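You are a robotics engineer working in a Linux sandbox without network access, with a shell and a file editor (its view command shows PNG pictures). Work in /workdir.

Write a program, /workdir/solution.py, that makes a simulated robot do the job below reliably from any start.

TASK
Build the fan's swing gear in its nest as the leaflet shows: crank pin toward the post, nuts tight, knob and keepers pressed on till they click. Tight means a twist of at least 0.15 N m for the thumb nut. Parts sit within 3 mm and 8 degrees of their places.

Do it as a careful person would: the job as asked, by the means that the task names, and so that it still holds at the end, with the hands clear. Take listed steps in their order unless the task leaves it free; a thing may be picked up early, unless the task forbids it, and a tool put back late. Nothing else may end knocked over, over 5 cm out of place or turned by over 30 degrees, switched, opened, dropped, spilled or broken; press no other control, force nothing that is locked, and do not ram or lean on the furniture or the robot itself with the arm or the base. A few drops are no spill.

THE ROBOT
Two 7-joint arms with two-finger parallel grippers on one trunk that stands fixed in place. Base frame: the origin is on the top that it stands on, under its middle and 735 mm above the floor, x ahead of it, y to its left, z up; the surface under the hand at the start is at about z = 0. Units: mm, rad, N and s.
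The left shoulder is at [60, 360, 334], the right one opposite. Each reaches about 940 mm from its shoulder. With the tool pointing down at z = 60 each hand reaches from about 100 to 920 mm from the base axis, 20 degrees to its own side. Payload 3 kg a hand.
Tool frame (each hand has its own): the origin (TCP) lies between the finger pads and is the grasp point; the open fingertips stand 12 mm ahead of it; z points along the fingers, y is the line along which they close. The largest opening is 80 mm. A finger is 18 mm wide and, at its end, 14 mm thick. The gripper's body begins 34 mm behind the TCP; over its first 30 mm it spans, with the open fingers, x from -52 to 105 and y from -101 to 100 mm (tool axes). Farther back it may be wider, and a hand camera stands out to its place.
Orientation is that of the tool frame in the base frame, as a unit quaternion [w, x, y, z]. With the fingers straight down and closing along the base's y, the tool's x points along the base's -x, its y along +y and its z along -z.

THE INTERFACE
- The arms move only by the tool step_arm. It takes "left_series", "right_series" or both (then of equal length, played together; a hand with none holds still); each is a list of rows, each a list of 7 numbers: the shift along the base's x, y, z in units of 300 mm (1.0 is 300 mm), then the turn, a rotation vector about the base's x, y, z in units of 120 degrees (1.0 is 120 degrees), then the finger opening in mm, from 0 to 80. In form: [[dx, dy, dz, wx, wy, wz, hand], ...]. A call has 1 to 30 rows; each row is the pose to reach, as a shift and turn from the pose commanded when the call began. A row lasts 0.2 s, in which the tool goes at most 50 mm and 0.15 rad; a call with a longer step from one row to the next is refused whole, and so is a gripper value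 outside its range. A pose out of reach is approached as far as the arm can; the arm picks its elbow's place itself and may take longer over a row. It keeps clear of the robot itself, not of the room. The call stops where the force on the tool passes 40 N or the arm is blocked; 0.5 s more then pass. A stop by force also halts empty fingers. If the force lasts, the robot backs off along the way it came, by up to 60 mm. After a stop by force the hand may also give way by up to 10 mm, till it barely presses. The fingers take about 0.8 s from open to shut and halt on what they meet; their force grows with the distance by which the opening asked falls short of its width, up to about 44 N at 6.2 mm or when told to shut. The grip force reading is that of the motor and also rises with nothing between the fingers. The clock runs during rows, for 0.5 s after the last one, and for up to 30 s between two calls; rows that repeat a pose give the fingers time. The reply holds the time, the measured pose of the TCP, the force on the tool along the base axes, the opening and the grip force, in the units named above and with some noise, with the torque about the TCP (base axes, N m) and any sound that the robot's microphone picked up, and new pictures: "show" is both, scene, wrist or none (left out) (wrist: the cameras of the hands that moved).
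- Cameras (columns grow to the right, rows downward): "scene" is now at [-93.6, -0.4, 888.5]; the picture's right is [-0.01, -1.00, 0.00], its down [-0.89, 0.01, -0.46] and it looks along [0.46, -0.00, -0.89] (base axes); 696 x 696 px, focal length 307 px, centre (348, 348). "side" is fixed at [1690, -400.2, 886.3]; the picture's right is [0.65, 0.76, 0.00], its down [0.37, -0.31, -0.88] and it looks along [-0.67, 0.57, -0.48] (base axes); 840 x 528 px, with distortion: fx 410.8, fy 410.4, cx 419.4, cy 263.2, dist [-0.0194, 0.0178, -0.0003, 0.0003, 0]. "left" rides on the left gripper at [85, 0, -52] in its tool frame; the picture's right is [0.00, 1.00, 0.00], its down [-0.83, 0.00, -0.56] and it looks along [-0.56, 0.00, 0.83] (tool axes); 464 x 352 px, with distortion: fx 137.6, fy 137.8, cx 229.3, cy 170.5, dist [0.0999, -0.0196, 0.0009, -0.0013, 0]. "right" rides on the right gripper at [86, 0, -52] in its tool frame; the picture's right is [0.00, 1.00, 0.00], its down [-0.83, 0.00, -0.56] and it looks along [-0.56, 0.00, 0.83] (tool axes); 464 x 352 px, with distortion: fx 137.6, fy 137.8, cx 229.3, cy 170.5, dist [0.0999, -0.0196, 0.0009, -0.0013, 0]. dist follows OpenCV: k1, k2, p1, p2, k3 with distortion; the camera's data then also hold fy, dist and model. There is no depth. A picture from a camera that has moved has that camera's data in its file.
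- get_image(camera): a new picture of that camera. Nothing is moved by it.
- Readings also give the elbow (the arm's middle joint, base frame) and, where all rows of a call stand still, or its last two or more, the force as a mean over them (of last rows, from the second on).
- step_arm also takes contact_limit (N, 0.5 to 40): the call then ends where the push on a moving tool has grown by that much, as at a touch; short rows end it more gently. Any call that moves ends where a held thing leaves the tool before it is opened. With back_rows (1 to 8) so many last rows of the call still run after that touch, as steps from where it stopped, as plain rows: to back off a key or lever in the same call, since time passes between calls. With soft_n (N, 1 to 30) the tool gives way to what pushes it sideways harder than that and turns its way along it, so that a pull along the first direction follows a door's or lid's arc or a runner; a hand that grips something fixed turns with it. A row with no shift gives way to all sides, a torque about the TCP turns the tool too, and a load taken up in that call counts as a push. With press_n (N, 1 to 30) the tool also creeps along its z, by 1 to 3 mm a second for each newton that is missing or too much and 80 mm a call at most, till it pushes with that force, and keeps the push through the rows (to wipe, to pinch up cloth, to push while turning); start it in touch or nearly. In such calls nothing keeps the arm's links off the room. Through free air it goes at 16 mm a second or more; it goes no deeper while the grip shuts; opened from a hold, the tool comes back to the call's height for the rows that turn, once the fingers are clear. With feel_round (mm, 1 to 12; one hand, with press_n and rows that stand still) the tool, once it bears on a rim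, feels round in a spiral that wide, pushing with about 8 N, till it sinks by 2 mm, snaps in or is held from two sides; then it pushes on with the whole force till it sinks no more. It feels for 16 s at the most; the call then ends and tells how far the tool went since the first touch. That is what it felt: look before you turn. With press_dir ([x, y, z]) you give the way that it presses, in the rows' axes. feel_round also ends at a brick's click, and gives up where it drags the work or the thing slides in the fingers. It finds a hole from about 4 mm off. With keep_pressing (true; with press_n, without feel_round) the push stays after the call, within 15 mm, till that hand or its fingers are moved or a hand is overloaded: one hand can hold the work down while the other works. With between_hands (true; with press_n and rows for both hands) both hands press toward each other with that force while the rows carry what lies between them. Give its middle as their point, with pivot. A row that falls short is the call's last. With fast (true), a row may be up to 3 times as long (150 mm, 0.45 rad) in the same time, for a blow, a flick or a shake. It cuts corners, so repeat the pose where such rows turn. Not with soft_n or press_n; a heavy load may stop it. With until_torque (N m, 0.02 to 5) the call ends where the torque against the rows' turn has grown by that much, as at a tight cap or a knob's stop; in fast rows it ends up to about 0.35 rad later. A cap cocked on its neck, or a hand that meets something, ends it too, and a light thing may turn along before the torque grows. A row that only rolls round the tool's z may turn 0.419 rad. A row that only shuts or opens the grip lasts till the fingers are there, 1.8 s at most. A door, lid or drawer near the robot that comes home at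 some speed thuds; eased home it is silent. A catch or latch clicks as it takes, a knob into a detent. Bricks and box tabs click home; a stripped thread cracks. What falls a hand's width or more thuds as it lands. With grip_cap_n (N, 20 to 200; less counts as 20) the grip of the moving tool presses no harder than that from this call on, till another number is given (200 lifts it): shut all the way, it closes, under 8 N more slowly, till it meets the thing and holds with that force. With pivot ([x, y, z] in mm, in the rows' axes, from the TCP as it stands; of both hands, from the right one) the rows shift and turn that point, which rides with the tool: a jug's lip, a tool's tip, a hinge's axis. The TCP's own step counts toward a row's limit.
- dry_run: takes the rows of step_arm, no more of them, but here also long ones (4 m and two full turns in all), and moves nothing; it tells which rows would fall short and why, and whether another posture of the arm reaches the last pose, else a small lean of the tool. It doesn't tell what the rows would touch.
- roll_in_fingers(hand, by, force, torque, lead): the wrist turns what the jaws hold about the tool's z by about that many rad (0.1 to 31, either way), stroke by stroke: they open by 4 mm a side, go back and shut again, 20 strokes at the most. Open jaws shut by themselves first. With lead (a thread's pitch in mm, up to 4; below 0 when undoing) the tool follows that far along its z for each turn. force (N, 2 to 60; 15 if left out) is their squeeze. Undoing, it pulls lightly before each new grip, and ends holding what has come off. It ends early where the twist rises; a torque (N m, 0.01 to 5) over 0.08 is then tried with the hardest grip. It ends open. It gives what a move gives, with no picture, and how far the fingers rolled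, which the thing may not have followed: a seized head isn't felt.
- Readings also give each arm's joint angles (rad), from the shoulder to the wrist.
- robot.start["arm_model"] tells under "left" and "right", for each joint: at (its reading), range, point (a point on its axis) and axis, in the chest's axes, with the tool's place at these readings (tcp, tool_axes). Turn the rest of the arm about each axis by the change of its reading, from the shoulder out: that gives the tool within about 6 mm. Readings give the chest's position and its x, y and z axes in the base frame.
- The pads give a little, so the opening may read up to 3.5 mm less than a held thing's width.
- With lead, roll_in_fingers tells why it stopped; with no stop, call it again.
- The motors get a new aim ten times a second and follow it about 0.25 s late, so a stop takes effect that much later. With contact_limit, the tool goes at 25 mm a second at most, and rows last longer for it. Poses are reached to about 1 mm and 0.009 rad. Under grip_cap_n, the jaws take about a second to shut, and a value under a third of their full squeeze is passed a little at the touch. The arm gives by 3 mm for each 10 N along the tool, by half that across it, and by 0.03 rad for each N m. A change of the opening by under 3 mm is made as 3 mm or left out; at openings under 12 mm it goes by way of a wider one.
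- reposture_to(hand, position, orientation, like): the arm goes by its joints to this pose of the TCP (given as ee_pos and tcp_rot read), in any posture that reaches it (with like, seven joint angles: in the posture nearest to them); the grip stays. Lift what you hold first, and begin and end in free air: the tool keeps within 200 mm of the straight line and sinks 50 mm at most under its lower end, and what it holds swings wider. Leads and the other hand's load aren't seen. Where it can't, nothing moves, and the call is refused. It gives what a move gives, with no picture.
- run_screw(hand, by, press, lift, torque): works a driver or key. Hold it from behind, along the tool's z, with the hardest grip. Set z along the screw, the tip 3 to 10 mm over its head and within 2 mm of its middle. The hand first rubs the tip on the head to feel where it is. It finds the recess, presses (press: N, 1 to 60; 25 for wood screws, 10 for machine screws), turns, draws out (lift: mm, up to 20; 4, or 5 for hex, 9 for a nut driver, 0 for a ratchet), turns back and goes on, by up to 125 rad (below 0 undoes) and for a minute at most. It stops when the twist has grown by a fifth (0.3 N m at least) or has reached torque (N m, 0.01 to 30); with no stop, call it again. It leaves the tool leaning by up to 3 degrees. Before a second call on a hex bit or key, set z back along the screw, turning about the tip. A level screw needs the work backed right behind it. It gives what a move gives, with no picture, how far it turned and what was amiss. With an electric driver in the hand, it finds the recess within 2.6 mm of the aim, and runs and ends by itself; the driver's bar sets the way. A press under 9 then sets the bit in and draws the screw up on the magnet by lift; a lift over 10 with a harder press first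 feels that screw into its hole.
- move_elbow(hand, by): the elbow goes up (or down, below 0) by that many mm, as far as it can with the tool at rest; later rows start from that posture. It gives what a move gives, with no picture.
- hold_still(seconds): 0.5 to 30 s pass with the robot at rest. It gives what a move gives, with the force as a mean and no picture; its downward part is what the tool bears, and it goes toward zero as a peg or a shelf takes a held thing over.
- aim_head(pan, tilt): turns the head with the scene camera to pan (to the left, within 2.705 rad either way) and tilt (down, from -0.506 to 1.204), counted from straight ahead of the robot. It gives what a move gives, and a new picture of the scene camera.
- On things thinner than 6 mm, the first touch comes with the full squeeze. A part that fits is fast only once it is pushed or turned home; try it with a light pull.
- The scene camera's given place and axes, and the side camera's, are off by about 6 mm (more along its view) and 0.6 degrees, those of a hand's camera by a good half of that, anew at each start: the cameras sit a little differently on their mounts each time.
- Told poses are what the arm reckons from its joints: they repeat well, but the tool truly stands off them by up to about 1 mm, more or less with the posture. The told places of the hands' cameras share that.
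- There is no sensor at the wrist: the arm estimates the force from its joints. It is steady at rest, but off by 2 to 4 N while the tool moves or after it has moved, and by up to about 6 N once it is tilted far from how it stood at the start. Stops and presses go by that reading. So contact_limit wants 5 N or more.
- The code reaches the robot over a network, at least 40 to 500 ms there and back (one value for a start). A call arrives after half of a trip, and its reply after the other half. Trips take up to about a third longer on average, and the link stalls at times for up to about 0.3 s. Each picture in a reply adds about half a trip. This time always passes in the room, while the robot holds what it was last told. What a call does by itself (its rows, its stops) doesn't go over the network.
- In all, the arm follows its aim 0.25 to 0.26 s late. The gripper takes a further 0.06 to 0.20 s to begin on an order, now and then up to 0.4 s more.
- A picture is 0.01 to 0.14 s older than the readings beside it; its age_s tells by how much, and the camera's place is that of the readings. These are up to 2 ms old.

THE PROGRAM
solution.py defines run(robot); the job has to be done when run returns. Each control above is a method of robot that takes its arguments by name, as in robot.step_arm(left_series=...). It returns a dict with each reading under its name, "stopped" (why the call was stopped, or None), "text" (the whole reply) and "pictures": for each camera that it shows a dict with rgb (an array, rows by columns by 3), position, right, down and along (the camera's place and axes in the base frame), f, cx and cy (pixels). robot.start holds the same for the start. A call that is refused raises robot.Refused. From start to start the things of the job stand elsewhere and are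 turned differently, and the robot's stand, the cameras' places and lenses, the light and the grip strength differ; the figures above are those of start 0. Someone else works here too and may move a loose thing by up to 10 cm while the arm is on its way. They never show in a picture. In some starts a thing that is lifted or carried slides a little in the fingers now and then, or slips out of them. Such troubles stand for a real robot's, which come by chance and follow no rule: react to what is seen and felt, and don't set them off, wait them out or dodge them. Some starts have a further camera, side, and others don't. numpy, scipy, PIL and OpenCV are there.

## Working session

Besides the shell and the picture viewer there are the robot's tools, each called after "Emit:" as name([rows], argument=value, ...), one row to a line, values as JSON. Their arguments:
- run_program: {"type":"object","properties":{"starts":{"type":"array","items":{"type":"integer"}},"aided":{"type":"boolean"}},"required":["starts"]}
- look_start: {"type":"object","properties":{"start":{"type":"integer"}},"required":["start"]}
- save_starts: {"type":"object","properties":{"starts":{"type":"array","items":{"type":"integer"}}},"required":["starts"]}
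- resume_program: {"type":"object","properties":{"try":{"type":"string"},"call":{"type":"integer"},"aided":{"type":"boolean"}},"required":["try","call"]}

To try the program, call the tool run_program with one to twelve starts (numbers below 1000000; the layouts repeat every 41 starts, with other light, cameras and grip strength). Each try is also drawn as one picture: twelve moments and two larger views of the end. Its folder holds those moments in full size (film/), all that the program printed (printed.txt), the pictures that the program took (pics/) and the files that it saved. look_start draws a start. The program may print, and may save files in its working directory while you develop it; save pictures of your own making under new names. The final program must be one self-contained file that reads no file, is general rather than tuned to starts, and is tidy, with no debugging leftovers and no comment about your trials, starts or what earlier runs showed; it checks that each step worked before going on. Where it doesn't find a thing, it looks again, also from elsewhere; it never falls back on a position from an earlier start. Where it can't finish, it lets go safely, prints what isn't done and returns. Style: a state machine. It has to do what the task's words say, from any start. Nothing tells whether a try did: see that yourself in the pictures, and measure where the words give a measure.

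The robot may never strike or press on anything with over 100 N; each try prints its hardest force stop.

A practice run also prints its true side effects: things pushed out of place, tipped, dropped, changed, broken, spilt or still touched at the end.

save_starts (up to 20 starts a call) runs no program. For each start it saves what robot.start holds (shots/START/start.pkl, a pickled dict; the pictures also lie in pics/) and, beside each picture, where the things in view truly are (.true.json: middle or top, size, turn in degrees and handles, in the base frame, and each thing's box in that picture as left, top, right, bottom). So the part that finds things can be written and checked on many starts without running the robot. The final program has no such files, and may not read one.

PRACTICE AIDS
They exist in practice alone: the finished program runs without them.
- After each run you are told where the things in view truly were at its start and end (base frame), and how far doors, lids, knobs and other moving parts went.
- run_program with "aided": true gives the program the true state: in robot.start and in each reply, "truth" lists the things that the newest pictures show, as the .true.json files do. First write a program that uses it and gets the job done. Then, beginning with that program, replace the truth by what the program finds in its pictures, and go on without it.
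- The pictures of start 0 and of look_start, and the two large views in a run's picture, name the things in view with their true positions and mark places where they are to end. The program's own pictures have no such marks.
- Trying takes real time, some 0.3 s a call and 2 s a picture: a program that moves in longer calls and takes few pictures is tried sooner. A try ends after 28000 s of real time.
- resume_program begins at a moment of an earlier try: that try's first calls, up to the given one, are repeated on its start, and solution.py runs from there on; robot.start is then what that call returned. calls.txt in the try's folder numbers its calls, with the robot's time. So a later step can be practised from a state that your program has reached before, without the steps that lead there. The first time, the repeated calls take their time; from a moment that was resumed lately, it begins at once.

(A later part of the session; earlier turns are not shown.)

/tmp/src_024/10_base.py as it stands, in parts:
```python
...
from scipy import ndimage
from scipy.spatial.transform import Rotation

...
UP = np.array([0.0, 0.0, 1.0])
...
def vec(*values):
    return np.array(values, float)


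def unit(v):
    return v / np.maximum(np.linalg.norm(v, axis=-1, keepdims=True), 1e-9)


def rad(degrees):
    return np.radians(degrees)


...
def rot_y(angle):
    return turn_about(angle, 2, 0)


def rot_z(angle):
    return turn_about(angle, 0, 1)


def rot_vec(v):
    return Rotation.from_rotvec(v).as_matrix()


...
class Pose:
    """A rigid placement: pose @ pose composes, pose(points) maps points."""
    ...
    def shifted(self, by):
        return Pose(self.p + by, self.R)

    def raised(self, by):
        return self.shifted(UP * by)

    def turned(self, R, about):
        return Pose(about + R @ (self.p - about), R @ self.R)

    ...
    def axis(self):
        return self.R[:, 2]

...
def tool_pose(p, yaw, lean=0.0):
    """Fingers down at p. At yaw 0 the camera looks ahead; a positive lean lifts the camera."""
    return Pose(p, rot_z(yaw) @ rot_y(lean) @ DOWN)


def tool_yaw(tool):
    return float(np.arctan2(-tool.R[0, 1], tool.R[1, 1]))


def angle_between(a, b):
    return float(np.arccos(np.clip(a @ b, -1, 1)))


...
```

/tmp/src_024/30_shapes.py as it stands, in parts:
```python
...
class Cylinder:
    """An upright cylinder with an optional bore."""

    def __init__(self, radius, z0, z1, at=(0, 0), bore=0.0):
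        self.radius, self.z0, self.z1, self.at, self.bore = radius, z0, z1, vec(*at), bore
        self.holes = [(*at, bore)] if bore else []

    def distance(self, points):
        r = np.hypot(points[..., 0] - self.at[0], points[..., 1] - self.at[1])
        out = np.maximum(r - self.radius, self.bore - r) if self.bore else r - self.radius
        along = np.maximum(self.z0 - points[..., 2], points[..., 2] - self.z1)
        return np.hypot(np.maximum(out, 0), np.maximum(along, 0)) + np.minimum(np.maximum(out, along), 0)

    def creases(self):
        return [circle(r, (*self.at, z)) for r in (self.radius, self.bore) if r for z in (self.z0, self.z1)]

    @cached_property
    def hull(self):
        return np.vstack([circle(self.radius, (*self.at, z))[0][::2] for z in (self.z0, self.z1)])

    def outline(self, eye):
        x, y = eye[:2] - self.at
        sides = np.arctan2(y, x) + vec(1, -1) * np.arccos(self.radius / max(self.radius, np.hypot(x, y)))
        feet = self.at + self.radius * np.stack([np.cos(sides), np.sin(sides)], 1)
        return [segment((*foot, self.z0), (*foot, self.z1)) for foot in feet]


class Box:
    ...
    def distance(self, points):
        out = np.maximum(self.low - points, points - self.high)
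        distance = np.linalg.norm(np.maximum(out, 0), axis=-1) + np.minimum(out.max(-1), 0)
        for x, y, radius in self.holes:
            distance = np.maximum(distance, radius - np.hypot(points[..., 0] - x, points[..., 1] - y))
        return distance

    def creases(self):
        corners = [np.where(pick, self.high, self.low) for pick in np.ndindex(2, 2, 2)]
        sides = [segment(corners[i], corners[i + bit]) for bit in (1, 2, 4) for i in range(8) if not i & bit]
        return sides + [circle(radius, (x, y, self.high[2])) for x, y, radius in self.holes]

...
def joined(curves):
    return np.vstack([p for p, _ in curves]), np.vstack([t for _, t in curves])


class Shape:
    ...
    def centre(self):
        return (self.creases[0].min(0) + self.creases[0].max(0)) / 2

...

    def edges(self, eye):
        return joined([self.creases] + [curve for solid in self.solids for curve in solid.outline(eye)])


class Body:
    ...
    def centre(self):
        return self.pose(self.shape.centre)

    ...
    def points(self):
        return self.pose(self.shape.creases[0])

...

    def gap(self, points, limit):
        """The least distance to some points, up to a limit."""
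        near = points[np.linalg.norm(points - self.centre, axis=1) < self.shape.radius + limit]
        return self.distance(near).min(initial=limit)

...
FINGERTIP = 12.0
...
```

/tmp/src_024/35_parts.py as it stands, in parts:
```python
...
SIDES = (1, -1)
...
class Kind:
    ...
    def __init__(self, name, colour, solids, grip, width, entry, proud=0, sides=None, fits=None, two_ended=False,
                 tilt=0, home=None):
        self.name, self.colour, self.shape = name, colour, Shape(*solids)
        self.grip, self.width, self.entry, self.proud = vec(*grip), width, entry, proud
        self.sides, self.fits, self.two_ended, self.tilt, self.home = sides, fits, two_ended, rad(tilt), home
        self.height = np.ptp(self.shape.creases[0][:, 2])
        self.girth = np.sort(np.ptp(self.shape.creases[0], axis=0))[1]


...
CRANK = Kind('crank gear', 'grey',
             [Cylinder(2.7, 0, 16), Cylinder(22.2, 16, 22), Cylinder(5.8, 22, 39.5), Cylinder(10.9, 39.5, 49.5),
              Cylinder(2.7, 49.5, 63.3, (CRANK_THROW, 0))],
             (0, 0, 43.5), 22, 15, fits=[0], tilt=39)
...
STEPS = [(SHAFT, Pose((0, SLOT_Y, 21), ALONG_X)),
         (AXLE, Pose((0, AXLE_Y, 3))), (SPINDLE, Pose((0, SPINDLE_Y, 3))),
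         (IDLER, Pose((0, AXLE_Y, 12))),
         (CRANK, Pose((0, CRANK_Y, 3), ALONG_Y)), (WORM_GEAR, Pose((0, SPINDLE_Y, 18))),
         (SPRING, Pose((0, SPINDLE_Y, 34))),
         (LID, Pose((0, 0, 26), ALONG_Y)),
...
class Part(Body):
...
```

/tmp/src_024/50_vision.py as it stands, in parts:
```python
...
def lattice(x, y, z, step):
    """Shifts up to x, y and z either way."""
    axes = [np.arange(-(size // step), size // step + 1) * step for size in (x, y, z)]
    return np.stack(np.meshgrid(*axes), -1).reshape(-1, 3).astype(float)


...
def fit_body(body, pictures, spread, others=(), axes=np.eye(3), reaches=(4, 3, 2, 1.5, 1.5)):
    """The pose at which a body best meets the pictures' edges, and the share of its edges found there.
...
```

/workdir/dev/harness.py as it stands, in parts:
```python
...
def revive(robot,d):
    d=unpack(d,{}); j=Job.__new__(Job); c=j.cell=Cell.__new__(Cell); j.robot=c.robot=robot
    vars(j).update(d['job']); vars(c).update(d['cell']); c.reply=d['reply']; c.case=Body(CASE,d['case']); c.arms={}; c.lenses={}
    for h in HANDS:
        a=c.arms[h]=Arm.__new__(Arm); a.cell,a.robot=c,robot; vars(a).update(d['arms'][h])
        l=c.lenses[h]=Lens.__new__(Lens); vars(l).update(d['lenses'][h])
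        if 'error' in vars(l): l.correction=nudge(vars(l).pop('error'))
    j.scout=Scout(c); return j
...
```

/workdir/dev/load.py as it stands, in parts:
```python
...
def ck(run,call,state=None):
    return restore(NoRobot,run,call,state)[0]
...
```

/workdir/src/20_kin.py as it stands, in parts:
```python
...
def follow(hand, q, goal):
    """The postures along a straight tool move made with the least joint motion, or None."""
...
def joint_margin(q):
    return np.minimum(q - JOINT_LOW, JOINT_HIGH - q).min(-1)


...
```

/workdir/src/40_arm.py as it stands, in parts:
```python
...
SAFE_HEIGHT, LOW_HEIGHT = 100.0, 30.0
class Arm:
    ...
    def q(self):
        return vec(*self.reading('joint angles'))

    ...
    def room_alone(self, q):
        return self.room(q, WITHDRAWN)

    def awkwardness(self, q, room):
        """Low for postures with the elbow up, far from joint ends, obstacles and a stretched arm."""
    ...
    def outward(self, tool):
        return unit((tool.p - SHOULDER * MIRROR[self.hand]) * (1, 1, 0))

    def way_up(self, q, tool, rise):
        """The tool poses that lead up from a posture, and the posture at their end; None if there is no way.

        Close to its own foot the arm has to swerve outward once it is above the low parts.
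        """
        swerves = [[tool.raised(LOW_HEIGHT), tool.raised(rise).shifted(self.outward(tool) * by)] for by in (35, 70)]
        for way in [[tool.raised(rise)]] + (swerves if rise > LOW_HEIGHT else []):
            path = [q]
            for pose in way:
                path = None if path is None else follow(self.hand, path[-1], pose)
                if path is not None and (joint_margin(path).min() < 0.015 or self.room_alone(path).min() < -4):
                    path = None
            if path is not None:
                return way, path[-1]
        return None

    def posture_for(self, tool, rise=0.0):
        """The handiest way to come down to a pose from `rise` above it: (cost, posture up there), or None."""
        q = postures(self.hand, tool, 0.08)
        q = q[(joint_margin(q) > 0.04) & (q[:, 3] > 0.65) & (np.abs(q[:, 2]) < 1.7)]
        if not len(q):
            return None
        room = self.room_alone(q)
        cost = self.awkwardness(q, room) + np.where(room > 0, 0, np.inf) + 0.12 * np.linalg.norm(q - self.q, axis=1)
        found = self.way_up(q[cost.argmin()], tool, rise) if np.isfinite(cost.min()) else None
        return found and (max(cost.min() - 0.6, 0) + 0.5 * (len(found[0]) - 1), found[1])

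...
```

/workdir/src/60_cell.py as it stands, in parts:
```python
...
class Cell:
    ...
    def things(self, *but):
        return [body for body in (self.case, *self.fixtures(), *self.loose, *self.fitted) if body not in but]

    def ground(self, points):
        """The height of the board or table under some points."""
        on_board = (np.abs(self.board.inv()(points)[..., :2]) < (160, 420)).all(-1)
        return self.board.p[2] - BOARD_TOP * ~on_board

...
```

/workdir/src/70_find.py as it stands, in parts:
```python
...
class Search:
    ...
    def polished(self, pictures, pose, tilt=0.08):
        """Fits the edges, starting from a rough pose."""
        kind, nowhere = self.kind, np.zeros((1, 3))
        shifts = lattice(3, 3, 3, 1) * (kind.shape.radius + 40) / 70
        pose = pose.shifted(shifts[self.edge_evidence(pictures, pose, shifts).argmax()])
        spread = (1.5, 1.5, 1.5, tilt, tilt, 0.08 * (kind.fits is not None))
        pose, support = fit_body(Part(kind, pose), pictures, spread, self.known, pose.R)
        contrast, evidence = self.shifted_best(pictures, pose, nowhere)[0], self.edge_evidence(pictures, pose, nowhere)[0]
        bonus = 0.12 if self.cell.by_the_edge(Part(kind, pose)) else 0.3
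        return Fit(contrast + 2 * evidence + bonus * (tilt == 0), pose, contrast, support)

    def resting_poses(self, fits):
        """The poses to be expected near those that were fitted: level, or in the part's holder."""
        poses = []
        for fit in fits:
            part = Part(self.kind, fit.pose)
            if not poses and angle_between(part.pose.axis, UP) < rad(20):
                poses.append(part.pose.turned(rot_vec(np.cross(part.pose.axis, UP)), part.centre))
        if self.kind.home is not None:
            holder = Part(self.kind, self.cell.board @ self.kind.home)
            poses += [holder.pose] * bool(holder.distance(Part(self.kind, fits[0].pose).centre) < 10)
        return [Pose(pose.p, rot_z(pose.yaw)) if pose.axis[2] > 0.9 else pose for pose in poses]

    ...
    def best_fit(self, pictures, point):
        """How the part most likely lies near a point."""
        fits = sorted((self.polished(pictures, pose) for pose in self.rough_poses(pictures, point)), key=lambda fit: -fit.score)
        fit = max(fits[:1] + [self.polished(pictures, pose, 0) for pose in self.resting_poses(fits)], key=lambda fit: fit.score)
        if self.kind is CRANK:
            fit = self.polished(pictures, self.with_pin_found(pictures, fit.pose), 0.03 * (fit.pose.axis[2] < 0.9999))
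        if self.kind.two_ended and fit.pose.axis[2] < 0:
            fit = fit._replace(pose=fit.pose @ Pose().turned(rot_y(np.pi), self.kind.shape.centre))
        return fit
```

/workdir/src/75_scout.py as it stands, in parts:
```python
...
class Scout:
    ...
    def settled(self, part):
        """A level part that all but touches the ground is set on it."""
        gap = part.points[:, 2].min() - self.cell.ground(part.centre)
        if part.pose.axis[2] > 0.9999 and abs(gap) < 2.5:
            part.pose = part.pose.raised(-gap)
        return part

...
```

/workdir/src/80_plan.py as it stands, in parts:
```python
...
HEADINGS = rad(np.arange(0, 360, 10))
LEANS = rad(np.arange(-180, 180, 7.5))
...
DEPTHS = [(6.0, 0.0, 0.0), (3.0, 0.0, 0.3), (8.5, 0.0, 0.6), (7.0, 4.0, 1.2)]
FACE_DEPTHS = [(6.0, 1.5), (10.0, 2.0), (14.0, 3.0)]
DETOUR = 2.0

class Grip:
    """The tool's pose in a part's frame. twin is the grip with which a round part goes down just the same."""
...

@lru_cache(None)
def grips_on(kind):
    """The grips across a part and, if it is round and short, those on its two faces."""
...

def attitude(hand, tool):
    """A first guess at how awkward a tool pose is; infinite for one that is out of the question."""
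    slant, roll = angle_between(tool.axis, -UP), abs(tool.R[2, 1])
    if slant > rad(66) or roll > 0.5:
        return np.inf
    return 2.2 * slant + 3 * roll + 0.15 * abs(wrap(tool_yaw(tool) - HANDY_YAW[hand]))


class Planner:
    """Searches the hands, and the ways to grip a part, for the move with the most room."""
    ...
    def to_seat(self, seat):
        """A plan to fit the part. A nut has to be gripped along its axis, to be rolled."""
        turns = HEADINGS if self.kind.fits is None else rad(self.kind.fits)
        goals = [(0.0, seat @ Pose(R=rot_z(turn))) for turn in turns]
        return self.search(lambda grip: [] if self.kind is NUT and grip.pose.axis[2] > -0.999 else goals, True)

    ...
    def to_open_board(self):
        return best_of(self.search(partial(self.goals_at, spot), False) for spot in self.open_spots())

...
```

```bash
cd /workdir && cat /tmp/c2.py; echo ------; cat /tmp/b1.py; echo ------; cat /tmp/b2.py; echo -----; cat /tmp/t1.py; echo; tail -60 runs/026_start13/dev.txt | cut -c1-220
```

```text
exec(open('/workdir/dev/load.py').read())
D=pickle.load(open('/tmp/crank.pkl','rb')); dev=lambda *a:None
out=[]
for run,step,hand,snap,data,op,yaw,_ in D:
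    j=revive(NoRobot,snap); p=Lazy(data,j.cell.lenses[hand],op); j.step=step; p.truth=None
    pin,span=(CAPPED_PIN if step>KEEPER_STEP else PIN),45 if step>LINK_STEP else 180
    r=j.crank_turn(p,pin,span); boss=r[0]
    ring=lambda rr: np.median(p.sample(p.project(boss(circle(rr,(0,0,49.5))[0]))).mean(-1))
    glare=ring(15)/ring(9)
    # pin against the case's axis as fitted in this picture
    seat=j.cell.case.pose@STEPS[CRANK_STEP][1]
    pinp=boss(rot_z(r[1])@vec(7,0,0)); 
    lid=[b for b in j.cell.fitted if b.kind is LID][0]
    lp,s=fit_body(lid,[p],(1,1,1,.003,.003,.003),j.cell.things(lid),reaches=(3,2,1.5,1.5))
    y1=np.degrees(seat.inv()(pinp)[1]/7); y2=np.degrees((lp@lid.pose.inv()@seat).inv()(pinp)[1]/7)
    out.append((run,step,round(np.degrees(tool_yaw(p.tool))),glare,np.degrees(r[1])-yaw,y1-yaw,y2-yaw))
o=np.array([x[1:] for x in out])
for side in (-90,90):
    m=np.abs(o[:,1]-side)<10; print(side,m.sum(),'glare',o[m,2].min(),o[m,2].max(),'mean',o[m,3:].mean(0),'sd',o[m,3:].std(0),'max',np.abs(o[m,3:]).max(0))
    for st in (10,12,14):
        k=m&(o[:,0]==st); print('  ',st,o[k,3].mean().round(1),o[k,3].std().round(1),np.abs(o[k,3]).max().round(1))
------
exec(open('/workdir/dev/load.py').read())
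j=ck('026_start17',377,'choose'); part=[p for p in j.cell.loose if p.kind is NUT][0]; c=j.cell
pl=Planner(c,part,[]); st=Counter(); ok=[]; nop=[]
print(part.centre,part.pose.axis,[(p.kind.name,p.centre) for p in c.loose if np.linalg.norm(p.centre-part.centre)<150])
for hand,g in product(HANDS,grips_on(NUT)):
    t=part.pose@g.pose
    if attitude(hand,t)==np.inf: continue
    cr=c.crowding(t,g.wide,pl.others+[part])
    if cr is None: st['crowd']+=1; continue
    low=min(t(hand_points(g.wide))[:,2].min(),part.points[:,2].min())
    r=c.arms[hand].posture_for(t,SAFE_HEIGHT-low)
    if not r:
        st['posture '+hand]+=1
        q=postures(hand,t,0.08); q=q[(joint_margin(q)>0.04)&(q[:,3]>0.65)&(np.abs(q[:,2])<1.7)]
        if len(q): nop.append((c.arms[hand].room_alone(q).max(),hand,dt(t),g.width))
        continue
    st['ok']+=1; ok.append((hand,dt(t),round(r[0],1),g.width))
print(st,ok[:10]); print(*sorted(nop)[::-1][:12],sep='\n')
------
exec(open('/workdir/dev/load.py').read())
j=ck('026_start17',377,'choose'); c=j.cell
for hand in HANDS:
  a=c.arms[hand]; t=tool_pose((191,-394,20.5),rad(180),rad(-25))
  q=postures(hand,t,0.08); q=q[(joint_margin(q)>0.04)&(q[:,3]>0.65)&(np.abs(q[:,2])<1.7)]
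  room=a.room_alone(q); cost=a.awkwardness(q,room)
  for i in np.argsort(cost+10*(room<-2))[:5]:
    print(hand,q[i],round(room[i],1),round(cost[i],1),a.way_up(q[i],t,92) is not None)
    p=follow(hand,q[i],t.raised(30)); 
    if p is not None: print('    ',p[-1],a.room_alone(p).round(0),joint_margin(p).round(2))
-----
exec(open('/workdir/dev/stub.py').read())
trial('024_start12',347,'screw',2)
trial('024_start9',963,'press',2,width=12.2,heard=22)
trial('024_start9',968,'verify',1,first='press_on_top',prep=lambda j: setattr(j.cell,'clicked',2),heard=99,width=0.1)
j=trial('024_start9',976,'true_crank',3); j.turn_crank(j.arm.aim.raised(-16),j.cell.case.pose@STEPS[CRANK_STEP][1],0.1); j.arm.rise()
trial('024_start12',398,'carry',1)
trial('024_start6',499,'choose',1)

  plan 3.57 True right [270.27 250.87  37.61] yaw -78 lean -10 -> [360.13  59.12  50.32] yaw 90 lean 30
[197] t=380 cpu=72 pic=49 step 1 idler axle: approach
  near [ 1.17 -2.17  0.19] [ 0.   -0.    3.36] 0.73 [274.24 241.    23.85] [(([277., 232.,  15.]), 2.0, 90)]
[203] t=402 cpu=72 pic=50 step 1 idler axle: grip
  width 0.0 [-0.6  0.7 -0.4] [0.37 0.2  0.1 ]
  TROUBLE 1 the fingers do not hold the idler axle
[205] t=405 cpu=72 pic=50 step 1 idler axle: recover
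[207] t=408 cpu=72 pic=50 step 1 idler axle: survey
  sighting idler axle [279.74 355.75  17.12] 0.43
  inspect idler axle [273.14 370.6   17.12] 0.08
  sighting idler axle [259.74 287.75  17.12] 0.38
  inspect idler axle [274.59 248.16  17.12] 0.29
  inspect idler axle [274.59 244.86  17.12] 0.41
  fit idler axle [276.92 232.9   14.91] [ 0.04 -1.    0.03] 88 [2.38 0.68 0.76] [(([277., 232.,  15.]), 2.0, 90)]
[222] t=431 cpu=76 pic=54 step 1 idler axle: choose
  TROUBLE 1 no grip on the idler axle
[222] t=431 cpu=79 pic=54 step 1 idler axle: recover
[224] t=438 cpu=79 pic=54 step 1 idler axle: survey
  sighting idler axle [280.23 286.27  17.12] 0.45
  inspect idler axle [275.28 249.98  17.12] 0.33
  inspect idler axle [275.28 248.33  17.12] 0.49
  fit idler axle [277.12 232.9   14.24] [ 0.04 -1.    0.03] -136 [2.   0.49 0.85] [(([277., 232.,  15.]), 2.0, 90)]
[234] t=451 cpu=82 pic=57 step 1 idler axle: choose
  TROUBLE 1 no grip on the idler axle
[234] t=451 cpu=86 pic=57 step 1 idler axle: recover
[236] t=458 cpu=86 pic=57 step 1 idler axle: survey
  sighting idler axle [273.86 230.21  17.12] 0.53
  inspect idler axle [277.16 221.96  17.12] 0.49
  inspect idler axle [277.16 217.01  17.12] 0.4
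  fit idler axle [277.   233.01  15.36] [ 0.06 -1.    0.02] 93 [2.82 0.74 0.88] [(([277., 232.,  15.]), 2.0, 90)]
[247] t=476 cpu=89 pic=60 step 1 idler axle: choose
  TROUBLE 1 no grip on the idler axle
[247] t=476 cpu=93 pic=60 step 1 idler axle: recover
[249] t=483 cpu=93 pic=60 step 1 idler axle: survey
  sighting idler axle [277.17 356.33  17.12] 0.43
  inspect idler axle [318.41 334.88  17.12] 0.07
  sighting idler axle [273.17 246.33  17.12] 0.39
  inspect idler axle [276.47 247.98  17.12] 0.52
  inspect idler axle [276.47 247.98  17.12] 0.48
  fit idler axle [277.19 232.55  15.43] [-0.04  1.    0.03] 93 [2.82 0.75 0.86] [(([277., 232.,  15.]), 2.0, 90)]
[264] t=509 cpu=96 pic=64 step 1 idler axle: choose
  TROUBLE 1 no grip on the idler axle
[264] t=509 cpu=100 pic=64 step 1 idler axle: recover
[266] t=516 cpu=100 pic=64 step 1 idler axle: survey
  sighting idler axle [331.27 230.22  17.12] 0.44
  inspect idler axle [278.49 217.03  17.12] 0.14
  inspect idler axle [276.84 215.38  17.12] 0.41
  fit idler axle [276.42 232.61  14.64] [ 0.07 -1.    0.05] 90 [2.36 0.6  0.9 ] [(([277., 232.,  15.]), 2.0, 90)]
[277] t=541 cpu=102 pic=67 step 1 idler axle: choose
  TROUBLE 1 no grip on the idler axle
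[277] t=541 cpu=106 pic=67 step 1 idler axle: recover
[279] t=548 cpu=106 pic=67 step 1 idler axle: survey
  sighting idler axle [259.74 287.24  17.12] 0.48
  inspect idler axle [274.58 249.3   17.12] 0.29
  inspect idler axle [274.58 246.    17.12] 0.44
  fit idler axle [277.   232.89  15.03] [ 0.03 -1.    0.01] 81 [2.32 0.68 0.82] [(([277., 232.,  15.]), 2.0, 90)]
[290] t=562 cpu=109 pic=70 step 1 idler axle: choose
  TROUBLE 1 no grip on the idler axle
  TROUBLE gave up
Not done: idler axle, clutch spindle, idler gear, crank gear, worm gear, clutch spring, lid, thumb nut, thumb nut, link, pull knob, keeper, keeper
```

```bash
cd /workdir && rm -rf /tmp/src_026 && cp -r src /tmp/src_026 && python3 - <<'EOF'
import re
def sub(f,a,b,n=1):
    s=open(f).read(); assert s.count(a)>=1,(f,a); assert n!=1 or s.count(a)==1,(f,a,s.count(a)); open(f,'w').write(s.replace(a,b))
sub('src/10_base.py',"from scipy.spatial.transform","from scipy.spatial import ConvexHull\nfrom scipy.spatial.transform")
# hull faces
sub('src/30_shapes.py','''    def edges(self, eye):
        return joined([self.creases]''','''    @cached_property
    def undersides(self):
        """The directions that point down when it lies on a flat top."""
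        return ConvexHull(np.vstack([solid.hull for solid in self.solids] + [self.creases[0]])).equations[:, :3]

    def edges(self, eye):
        return joined([self.creases]''')
sub('src/30_shapes.py','''    def gap(self, points, limit):''','''    def laid_down(self):
        """The nearest pose in which it would lie on a flat top."""
        normals = self.shape.undersides @ self.pose.R.T
        down = normals[normals[:, 2].argmin()]
        return self.pose.turned(rot_vec(unit(np.cross(UP, down)) * angle_between(down, -UP)), self.centre)

    def gap(self, points, limit):''')
sub('src/35_parts.py','''        self.height = np.ptp''','''        self.flip = Pose().turned(rot_y(np.pi), self.shape.centre)
        self.height = np.ptp''')
# arm
sub('src/40_arm.py','''        Close to its own foot the arm has to swerve outward once it is above the low parts.
        """
        swerves = [[tool.raised(LOW_HEIGHT), tool.raised(rise).shifted(self.outward(tool) * by)] for by in (35, 70)]
        for way in [[tool.raised(rise)]] + (swerves if rise > LOW_HEIGHT else []):
            path = [q]
            for pose in way:
                path = None if path is None else follow(self.hand, path[-1], pose)
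                if path is not None and (joint_margin(path).min() < 0.015 or self.room_alone(path).min() < -4):
                    path = None''','''        Close to its own foot the arm has to swerve outward, or set the hand upright, once it is above the low parts.
        """
        swerves = [[tool.raised(LOW_HEIGHT), Pose(tool.p + UP * rise + self.outward(tool) * by, R)]
                   for R, by in product((tool.R, tool_pose(tool.p, tool_yaw(tool)).R), (35, 70))]
        least_room = min(self.room_alone(q)[0], 0) - 4
        for way in [[tool.raised(rise)]] + (swerves if rise > LOW_HEIGHT else []):
            path = [q]
            for pose in way:
                path = None if path is None else follow(self.hand, path[-1], pose)
                if path is not None and (joint_margin(path).min() < 0.015 or self.room_alone(path).min() < least_room):
                    path = None''')
sub('src/40_arm.py','''        cost = self.awkwardness(q, room) + np.where(room > 0, 0, np.inf) + 0.12 * np.linalg.norm(q - self.q, axis=1)
''','''        cost = self.awkwardness(q, room) + 0.12 * np.linalg.norm(q - self.q, axis=1)
        cost += np.select([room > 0, room > -6], [0, 6], np.inf)
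''')
# find
sub('src/70_find.py','''        spread = (1.5, 1.5, 1.5, tilt, tilt, 0.08 * (kind.fits is not None))
        pose, support = fit_body(Part(kind, pose), pictures, spread, self.known, pose.R)
''','''        turn = 0.08 * (kind.fits is not None or (tilt == 0 and abs(pose.axis[2]) < 0.99))
        pose, support = fit_body(Part(kind, pose), pictures, (1.5, 1.5, 1.5, tilt, tilt, turn), self.known,
                                 pose.R if tilt else np.eye(3))
''')
sub('src/70_find.py','''        """The poses to be expected near those that were fitted: level, or in the part's holder."""
        poses = []
        for fit in fits:
            part = Part(self.kind, fit.pose)
            if not poses and angle_between(part.pose.axis, UP) < rad(20):
                poses.append(part.pose.turned(rot_vec(np.cross(part.pose.axis, UP)), part.centre))
''','''        """The poses to be expected near those that were fitted: level, lying on the ground, or in the part's holder."""
        parts = [Part(self.kind, fit.pose) for fit in fits]
        poses = [part.pose.turned(rot_vec(np.cross(part.pose.axis, UP)), part.centre)
                 for part in parts if angle_between(part.pose.axis, UP) < rad(20)][:1]
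        for part in parts[:3]:
            pose = part.laid_down()
            if angle_between(pose.axis, part.pose.axis) < rad(12) and pose.axis[2] < 0.95:
                poses.append(pose)
''')
sub('src/70_find.py',"holder.distance(Part(self.kind, fits[0].pose).centre) < 10","holder.distance(parts[0].centre) < 10")
sub('src/70_find.py',"fit = fit._replace(pose=fit.pose @ Pose().turned(rot_y(np.pi), self.kind.shape.centre))","fit = fit._replace(pose=fit.pose @ self.kind.flip)")
sub('src/75_scout.py','''        """A level part that all but touches the ground is set on it."""
        gap = part.points[:, 2].min() - self.cell.ground(part.centre)
        if part.pose.axis[2] > 0.9999 and abs(gap) < 2.5:''','''        """A part that all but touches the ground is set on it."""
        gap = (part.points[:, 2] - self.cell.ground(part.points)).min()
        if abs(gap) < 2.5:''')
# plan
s=open('src/80_plan.py').read()
a=s.index('@lru_cache(None)\ndef grips_on'); b=s.index('def attitude')
s=s[:a]+'''def grips_across(point, width, cost):
    """Grips that close on a point of a part's axis, from all leans."""
    for lean in LEANS:
        along = np.sign(np.cos(lean)) * UP
        for ahead, up, more in DEPTHS:
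            tool = tool_pose(point + up * along, 0, lean)
            yield Grip(tool.shifted(-ahead * tool.axis), width, cost + more)
        if width < 15 and abs(np.sin(lean)) > 0.4:
            tool = tool_pose((0, 0, 0), 0, lean)
            across = vec(np.sign(tool.axis[0]), 0, 0)
            corner = max(tool([(9, 0, FINGERTIP), (-9, 0, FINGERTIP)]), key=across.dot)
            yield Grip(tool.shifted(point + 3 * along + (width / 2 - 1) * across - corner), width, cost + SHALLOW)


@lru_cache(None)
def grips_on(kind):
    """The grips at a part's grip point and, for a round one, those on its widest disc and on its two faces."""
    plain = list(grips_across(kind.grip, kind.width, 0))
    if kind.fits is None or kind is CRANK:
        disc = max(kind.shape.solids, key=lambda solid: solid.radius)
        if 2 * disc.radius > kind.width + 10:
            plain += grips_across(UP * (disc.z0 + disc.z1) / 2, 2 * disc.radius - 1, 2)
    if kind.fits is None and kind.height < 30:
        for side, (ahead, cost) in product(SIDES, FACE_DEPTHS):
            tool = Pose(kind.shape.centre, rot_vec(vec(side * np.pi / 2, 0, 0)))
            plain.append(Grip(tool.shifted(-ahead * tool.axis), kind.height, cost))
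    grips = [Grip(grip.pose.turned(rot_z(heading), kind.grip), grip.width, grip.cost, grip if kind.fits is None else None)
             for grip, heading in product(plain, HEADINGS if kind.sides is None else rad(kind.sides))]
    return grips + [Grip(kind.flip @ grip.pose, grip.width, grip.cost, grip.twin) for grip in grips if kind.two_ended]


'''+s[b:]
s=s.replace("DETOUR = 2.0","DETOUR, SHALLOW = 2.0, 2.0")
open('src/80_plan.py','w').write(s)
EOF
cat > /tmp/f1.py <<'EOF'
# offline: chains of regrips from fallen poses
exec(open('/workdir/dev/load.py').read())
import sys
def com(kind):
    c=kind.shape.centre; r=kind.shape.radius
    g=c+lattice(r,r,r,r/25); return g[kind.shape.distance(g)<0].mean(0)
def settle(kind,pose,z,C={}):
    if kind not in C: C[kind]=com(kind)
    c=C[kind]; P=kind.shape.creases[0]-c; R=pose.R; p=pose(c)
    h=lambda R: -(P@R[2]).min()
    for it in range(2000):
        cand=[rot_vec(0.02*vec(np.cos(a),np.sin(a),0))@R for a in np.arange(24)*np.pi/12]
        b=min(cand,key=h)
        if h(b)>h(R)-2e-3: break
        R=b
    part=Part(kind,Pose(p-R@c,R)); part.pose=part.laid_down(); return part.pose.raised(z-part.points[:,2].min())
def tilt(p): return round(np.degrees(angle_between(p.axis,UP)))
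def scene(step):
    c=pickle.load(open('/workdir/runs/026_start12/ck.pkl','rb')); k=min(k for k in c if k[1]==step and k[2]=='choose')
    return revive(NoRobot,c[k])
if __name__=='__main__':
  rng=np.random.default_rng(1)
  for step in map(int,sys.argv[1:]):
    kind=STEPS[step][0]; seen={}
    for i in range(25):
        p=settle(kind,Pose((0,0,0),Rotation.random(random_state=i).as_matrix()),12); seen.setdefault(round(tilt(p)/6),[]).append(p)
    for key,ps in sorted(seen.items()):
      for p in ps[:2]:
        j=scene(step); c=j.cell; part=[q for q in c.loose if q.kind is kind][0]
        c.loose=[q for q in c.loose if q.kind is not kind or q is part]
        while True:
            spot=c.board((rng.uniform(-110,110),rng.uniform(-250,250),0))
            part.pose=p.shifted((spot-Part(kind,p).centre)*(1,1,0))
            if min(b.distance(part.points).min() for b in c.things(part))>12: break
        out=f'{kind.name} ({len(ps)}/25) at {part.centre[:2].round()}: '; t0=time.time()
        for n in range(5):
            pl=Planner(c,part,[]); f=pl.to_seat(j.seat) or pl.to_open_board()
            out+=f'tilt {tilt(part.pose)} '
            if not f: out+='NO PLAN'; break
            P=f[1]; L=lambda t: round(np.degrees(np.arcsin(t.R[2,0])))
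            out+=f'[{f[0]:.1f} w{P.grip.width:.0f} c{P.grip.cost} {L(part.pose@P.grip.pose)}>{L(P.goal@P.grip.pose)} put {tilt(P.goal)}] '
            if P.to_seat: out+='SEAT'; break
            part.pose=settle(kind,P.goal,c.board.p[2])
        print(out,f'{time.time()-t0:.0f}s',flush=True)
EOF
(timeout 550 python3 /tmp/f1.py 0 1 2 3 4 > /tmp/f1a.txt 2>&1 &) ; timeout 550 python3 /tmp/f1.py 5 6 7 8 10 11 12 > /tmp/f1b.txt 2>&1; sleep 5; cat /tmp/f1a.txt /tmp/f1b.txt
```

```text
worm shaft (1/25) at [432. -95.]: tilt 0 NO PLAN 14s
worm shaft (24/25) at [280. -98.]: tilt 91 NO PLAN 5s
worm shaft (24/25) at [ 295. -169.]: tilt 91 [2.5 w14 c0.6 1>0 put 90] SEAT 1s
idler axle (25/25) at [ 415. -160.]: tilt 90 NO PLAN 6s
idler axle (25/25) at [356. 191.]: tilt 90 NO PLAN 6s
clutch spindle (25/25) at [461.  63.]: tilt 96 [6.7 w8 c2.0 -9>-15 put 90] tilt 96 [5.2 w8 c2.0 -2>-7 put 90] tilt 96 [5.2 w8 c2.0 -2>-7 put 90] tilt 96 [5.2 w8 c2.0 -2>-7 put 90] tilt 96 [5.2 w8 c2.0 -2>-7 put 90]  27s
clutch spindle (25/25) at [387.  89.]: tilt 95 [5.0 w8 c2.0 -5>0 put 90] tilt 96 [8.6 w8 c2.0 51>-45 put 0] SEAT 6s
idler gear (11/25) at [259. -36.]: tilt 0 [2.1 w16 c0.0 0>0 put 0] SEAT 4s
idler gear (11/25) at [391. 127.]: tilt 0 [2.1 w16 c0.0 0>0 put 0] SEAT 4s
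idler gear (11/25) at [362.  77.]: tilt 122 [13.9 w35 c2.0 -32>53 put 38] tilt 0 [2.1 w16 c0.0 0>0 put 0] SEAT 14s
idler gear (11/25) at [400.  94.]: tilt 122 [14.3 w35 c2.0 54>-30 put 38] tilt 0 [2.1 w16 c0.0 0>0 put 0] SEAT 12s
idler gear (3/25) at [ 293. -259.]: tilt 180 [22.8 w35 c2.0 -38>53 put 90] tilt 122 [16.7 w35 c2.0 -17>53 put 53] tilt 0 [2.1 w16 c0.0 0>0 put 0] SEAT 25s
idler gear (3/25) at [438. 131.]: tilt 180 [20.3 w35 c2.0 -30>53 put 98] tilt 122 [15.1 w35 c2.0 32>-30 put 60] tilt 0 [2.1 w16 c0.0 0>0 put 0] SEAT 26s
crank gear (10/25) at [ 311. -296.]: tilt 39 [1.9 w22 c0.0 32>-7 put 0] SEAT 1s
crank gear (10/25) at [392.  60.]: tilt 39 [2.7 w22 c0.0 24>-15 put 0] SEAT 2s
crank gear (3/25) at [ 434. -159.]: tilt 110 [8.5 w22 c0.6 43>-30 put 37] tilt 39 [3.3 w22 c0.0 -24>15 put 0] SEAT 45s
crank gear (3/25) at [447. -88.]: tilt 108 [8.4 w22 c0.6 -3>60 put 45] tilt 39 [2.5 w22 c0.0 17>-22 put 0] SEAT 50s
crank gear (12/25) at [432. 143.]: tilt 112 [6.4 w22 c0.0 -15>60 put 38] tilt 39 [3.7 w22 c0.6 -17>22 put 0] SEAT 58s
crank gear (12/25) at [273.  17.]: tilt 112 [6.1 w22 c0.0 -22>53 put 38] tilt 39 [3.7 w22 c0.0 39>0 put 0] SEAT 56s
worm gear (11/25) at [432. -95.]: tilt 0 [3.1 w15 c0.0 0>0 put 0] SEAT 4s
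worm gear (11/25) at [280. -98.]: tilt 0 [2.5 w15 c0.6 0>0 put 0] SEAT 7s
worm gear (5/25) at [ 295. -169.]: tilt 90 [10.6 w15 c1.2 37>-38 put 15] tilt 0 [3.0 w15 c0.0 0>0 put 0] SEAT 18s
worm gear (5/25) at [ 415. -160.]: tilt 90 [13.7 w15 c1.2 0>53 put 38] tilt 0 [3.0 w15 c0.0 0>0 put 0] SEAT 16s
worm gear (6/25) at [461.  63.]: tilt 124 [19.6 w27 c2.0 -27>52 put 45] tilt 0 [2.4 w15 c0.6 0>0 put 0] SEAT 17s
worm gear (6/25) at [387.  89.]: tilt 124 [13.9 w27 c2.0 49>-30 put 45] tilt 0 [2.3 w15 c0.6 0>0 put 0] SEAT 16s
worm gear (3/25) at [259. -36.]: tilt 180 [20.8 w27 c2.0 -38>53 put 90] tilt 90 [10.4 w15 c1.2 -15>53 put 23] tilt 0 [2.3 w15 c0.6 0>0 put 0] SEAT 24s
worm gear (3/25) at [391. 127.]: tilt 180 [20.5 w27 c2.0 -30>45 put 105] tilt 124 [14.4 w27 c2.0 -27>45 put 53] tilt 0 [2.3 w15 c0.6 0>0 put 0] SEAT 21s
clutch spring (8/25) at [435. -45.]: tilt 0 [2.5 w12 c0.0 7>7 put 0] SEAT 6s
clutch spring (8/25) at [362.  77.]: tilt 0 [1.4 w12 c0.0 0>0 put 0] SEAT 4s
clutch spring (12/25) at [400.  94.]: tilt 90 [15.6 w10 c2.0 5>0 put 90] tilt 90 [15.6 w10 c2.0 5>0 put 90] tilt 90 [15.6 w10 c2.0 5>0 put 90] tilt 90 [15.6 w10 c2.0 5>0 put 90] tilt 90 [15.6 w10 c2.0 5>0 put 90]  30s
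clutch spring (12/25) at [292. 101.]: tilt 90 [15.7 w10 c2.0 5>0 put 90] tilt 90 [15.5 w10 c2.0 -5>0 put 90] tilt 90 [15.5 w10 c2.0 -5>0 put 90] tilt 90 [15.5 w10 c2.0 -5>0 put 90] tilt 90 [15.5 w10 c2.0 -5>0 put 90]  29s
clutch spring (5/25) at [ 293. -259.]: tilt 180 [1.4 w12 c0.0 0>0 put 180] SEAT 4s
clutch spring (5/25) at [438. 131.]: tilt 180 [1.4 w12 c0.0 0>0 put 180] SEAT 4s
lid (15/25) at [ 419. -194.]: tilt 0 [5.2 w58 c0.6 30>30 put 0] SEAT 3s
lid (15/25) at [ 433. -268.]: tilt 0 [1.1 w58 c0.0 0>0 put 0] SEAT 0s
lid (1/25) at [ 432. -217.]: tilt 90 NO PLAN 5s
lid (9/25) at [ 469. -178.]: tilt 180 [20.3 w58 c0.0 15>-37 put 127] tilt 180 [18.2 w58 c0.6 -30>60 put 90] tilt 90 [8.1 w58 c0.0 38>-38 put 15] tilt 0 [2.9 w58 c0.6 0>0 put 0] SEAT 50s
lid (9/25) at [464.  88.]: tilt 180 [18.5 w58 c0.0 -15>60 put 105] tilt 180 [20.3 w58 c0.6 -22>60 put 98] tilt 90 NO PLAN 24s
thumb nut (11/25) at [424.  80.]: tilt 0 [1.0 w24 c0.0 0>0 put 0] SEAT 2s
thumb nut (11/25) at [267. -56.]: tilt 0 [1.9 w24 c0.6 0>0 put 0] SEAT 3s
thumb nut (8/25) at [ 297. -234.]: tilt 90 [13.9 w24 c0.6 7>45 put 53] tilt 0 [1.1 w24 c0.0 0>0 put 0] SEAT 8s
thumb nut (8/25) at [361.  93.]: tilt 90 [8.9 w24 c0.6 -30>45 put 15] tilt 0 [1.0 w24 c0.0 0>0 put 0] SEAT 22s
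thumb nut (6/25) at [315.  84.]: tilt 180 [20.8 w24 c1.2 -15>52 put 112] tilt 180 [20.9 w24 c1.2 -15>52 put 112] tilt 180 [20.5 w24 c1.2 -15>52 put 112] tilt 180 [20.9 w24 c1.2 -15>52 put 112] tilt 180 [20.5 w24 c1.2 -15>52 put 112]  22s
thumb nut (6/25) at [462. -99.]: tilt 180 [24.1 w24 c1.2 -8>45 put 128] tilt 180 [21.0 w24 c1.2 -15>53 put 112] tilt 180 [20.9 w24 c1.2 -15>52 put 112] tilt 180 [21.0 w24 c1.2 -15>53 put 112] tilt 180 [20.9 w24 c1.2 -15>53 put 112]  27s
link (10/25) at [301. 121.]: tilt 0 NO PLAN 6s
link (10/25) at [335. 187.]: tilt 0 [1.4 w12 c0.6 0>0 put 0] SEAT 0s
link (8/25) at [ 417. -120.]: tilt 90 NO PLAN 0s
link (8/25) at [ 464. -157.]: tilt 90 NO PLAN 0s
link (7/25) at [ 254. -148.]: tilt 180 [3.1 w12 c1.2 -7>-7 put 180] SEAT 0s
link (7/25) at [ 470. -169.]: tilt 180 [2.0 w12 c0.6 0>0 put 180] SEAT 0s
pull knob (6/25) at [437.   3.]: tilt 0 [0.9 w20 c0.0 0>0 put 0] SEAT 2s
pull knob (6/25) at [427.  15.]: tilt 0 [0.7 w20 c0.0 0>0 put 0] SEAT 1s
pull knob (14/25) at [330.  81.]: tilt 90 [9.6 w20 c0.0 -7>53 put 30] tilt 0 [0.3 w20 c0.0 0>0 put 0] SEAT 8s
pull knob (14/25) at [256. -77.]: tilt 90 [15.4 w18 c1.5 5>0 put 90] tilt 90 [10.3 w20 c0.0 0>53 put 38] tilt 0 [0.4 w20 c0.0 0>0 put 0] SEAT 14s
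pull knob (5/25) at [ 278. -189.]: tilt 180 [21.0 w20 c1.2 -22>45 put 112] tilt 90 [15.9 w18 c1.5 -17>0 put 90] tilt 90 [11.0 w20 c0.0 0>45 put 45] tilt 0 [0.3 w20 c0.0 0>0 put 0] SEAT 19s
pull knob (5/25) at [424.   3.]: tilt 180 [21.2 w20 c1.2 -22>45 put 112] tilt 90 [9.7 w20 c0.0 0>53 put 38] tilt 0 [0.4 w20 c0.0 0>0 put 0] SEAT 15s
keeper (6/25) at [439.  67.]: tilt 0 [1.6 w13 c0.0 0>0 put 0] SEAT 3s
keeper (6/25) at [ 422. -174.]: tilt 0 [1.7 w13 c0.0 0>0 put 0] SEAT 2s
keeper (14/25) at [369.  87.]: tilt 90 [11.0 w13 c0.6 0>53 put 38] tilt 0 [1.5 w13 c0.0 0>0 put 0] SEAT 8s
keeper (14/25) at [284. -45.]: tilt 90 [16.4 w12 c2.0 -22>0 put 90] tilt 90 [11.1 w13 c0.6 0>53 put 38] tilt 0 [1.5 w13 c0.0 0>0 put 0] SEAT 14s
keeper (1/25) at [282.  59.]: tilt 135 [18.7 w13 c2.0 -1>53 put 82] tilt 90 [11.6 w13 c0.6 7>-30 put 52] tilt 90 [11.6 w13 c0.6 7>-30 put 52] tilt 90 [11.6 w13 c0.6 7>-30 put 52] tilt 90 [11.6 w13 c0.6 7>-30 put 52]  35s
keeper (4/25) at [292. -31.]: tilt 180 NO PLAN 8s
keeper (4/25) at [349. 179.]: tilt 180 [21.8 w13 c1.2 -15>45 put 120] tilt 90 [10.6 w13 c0.6 0>45 put 45] tilt 0 [1.5 w13 c0.0 0>0 put 0] SEAT 13s
```

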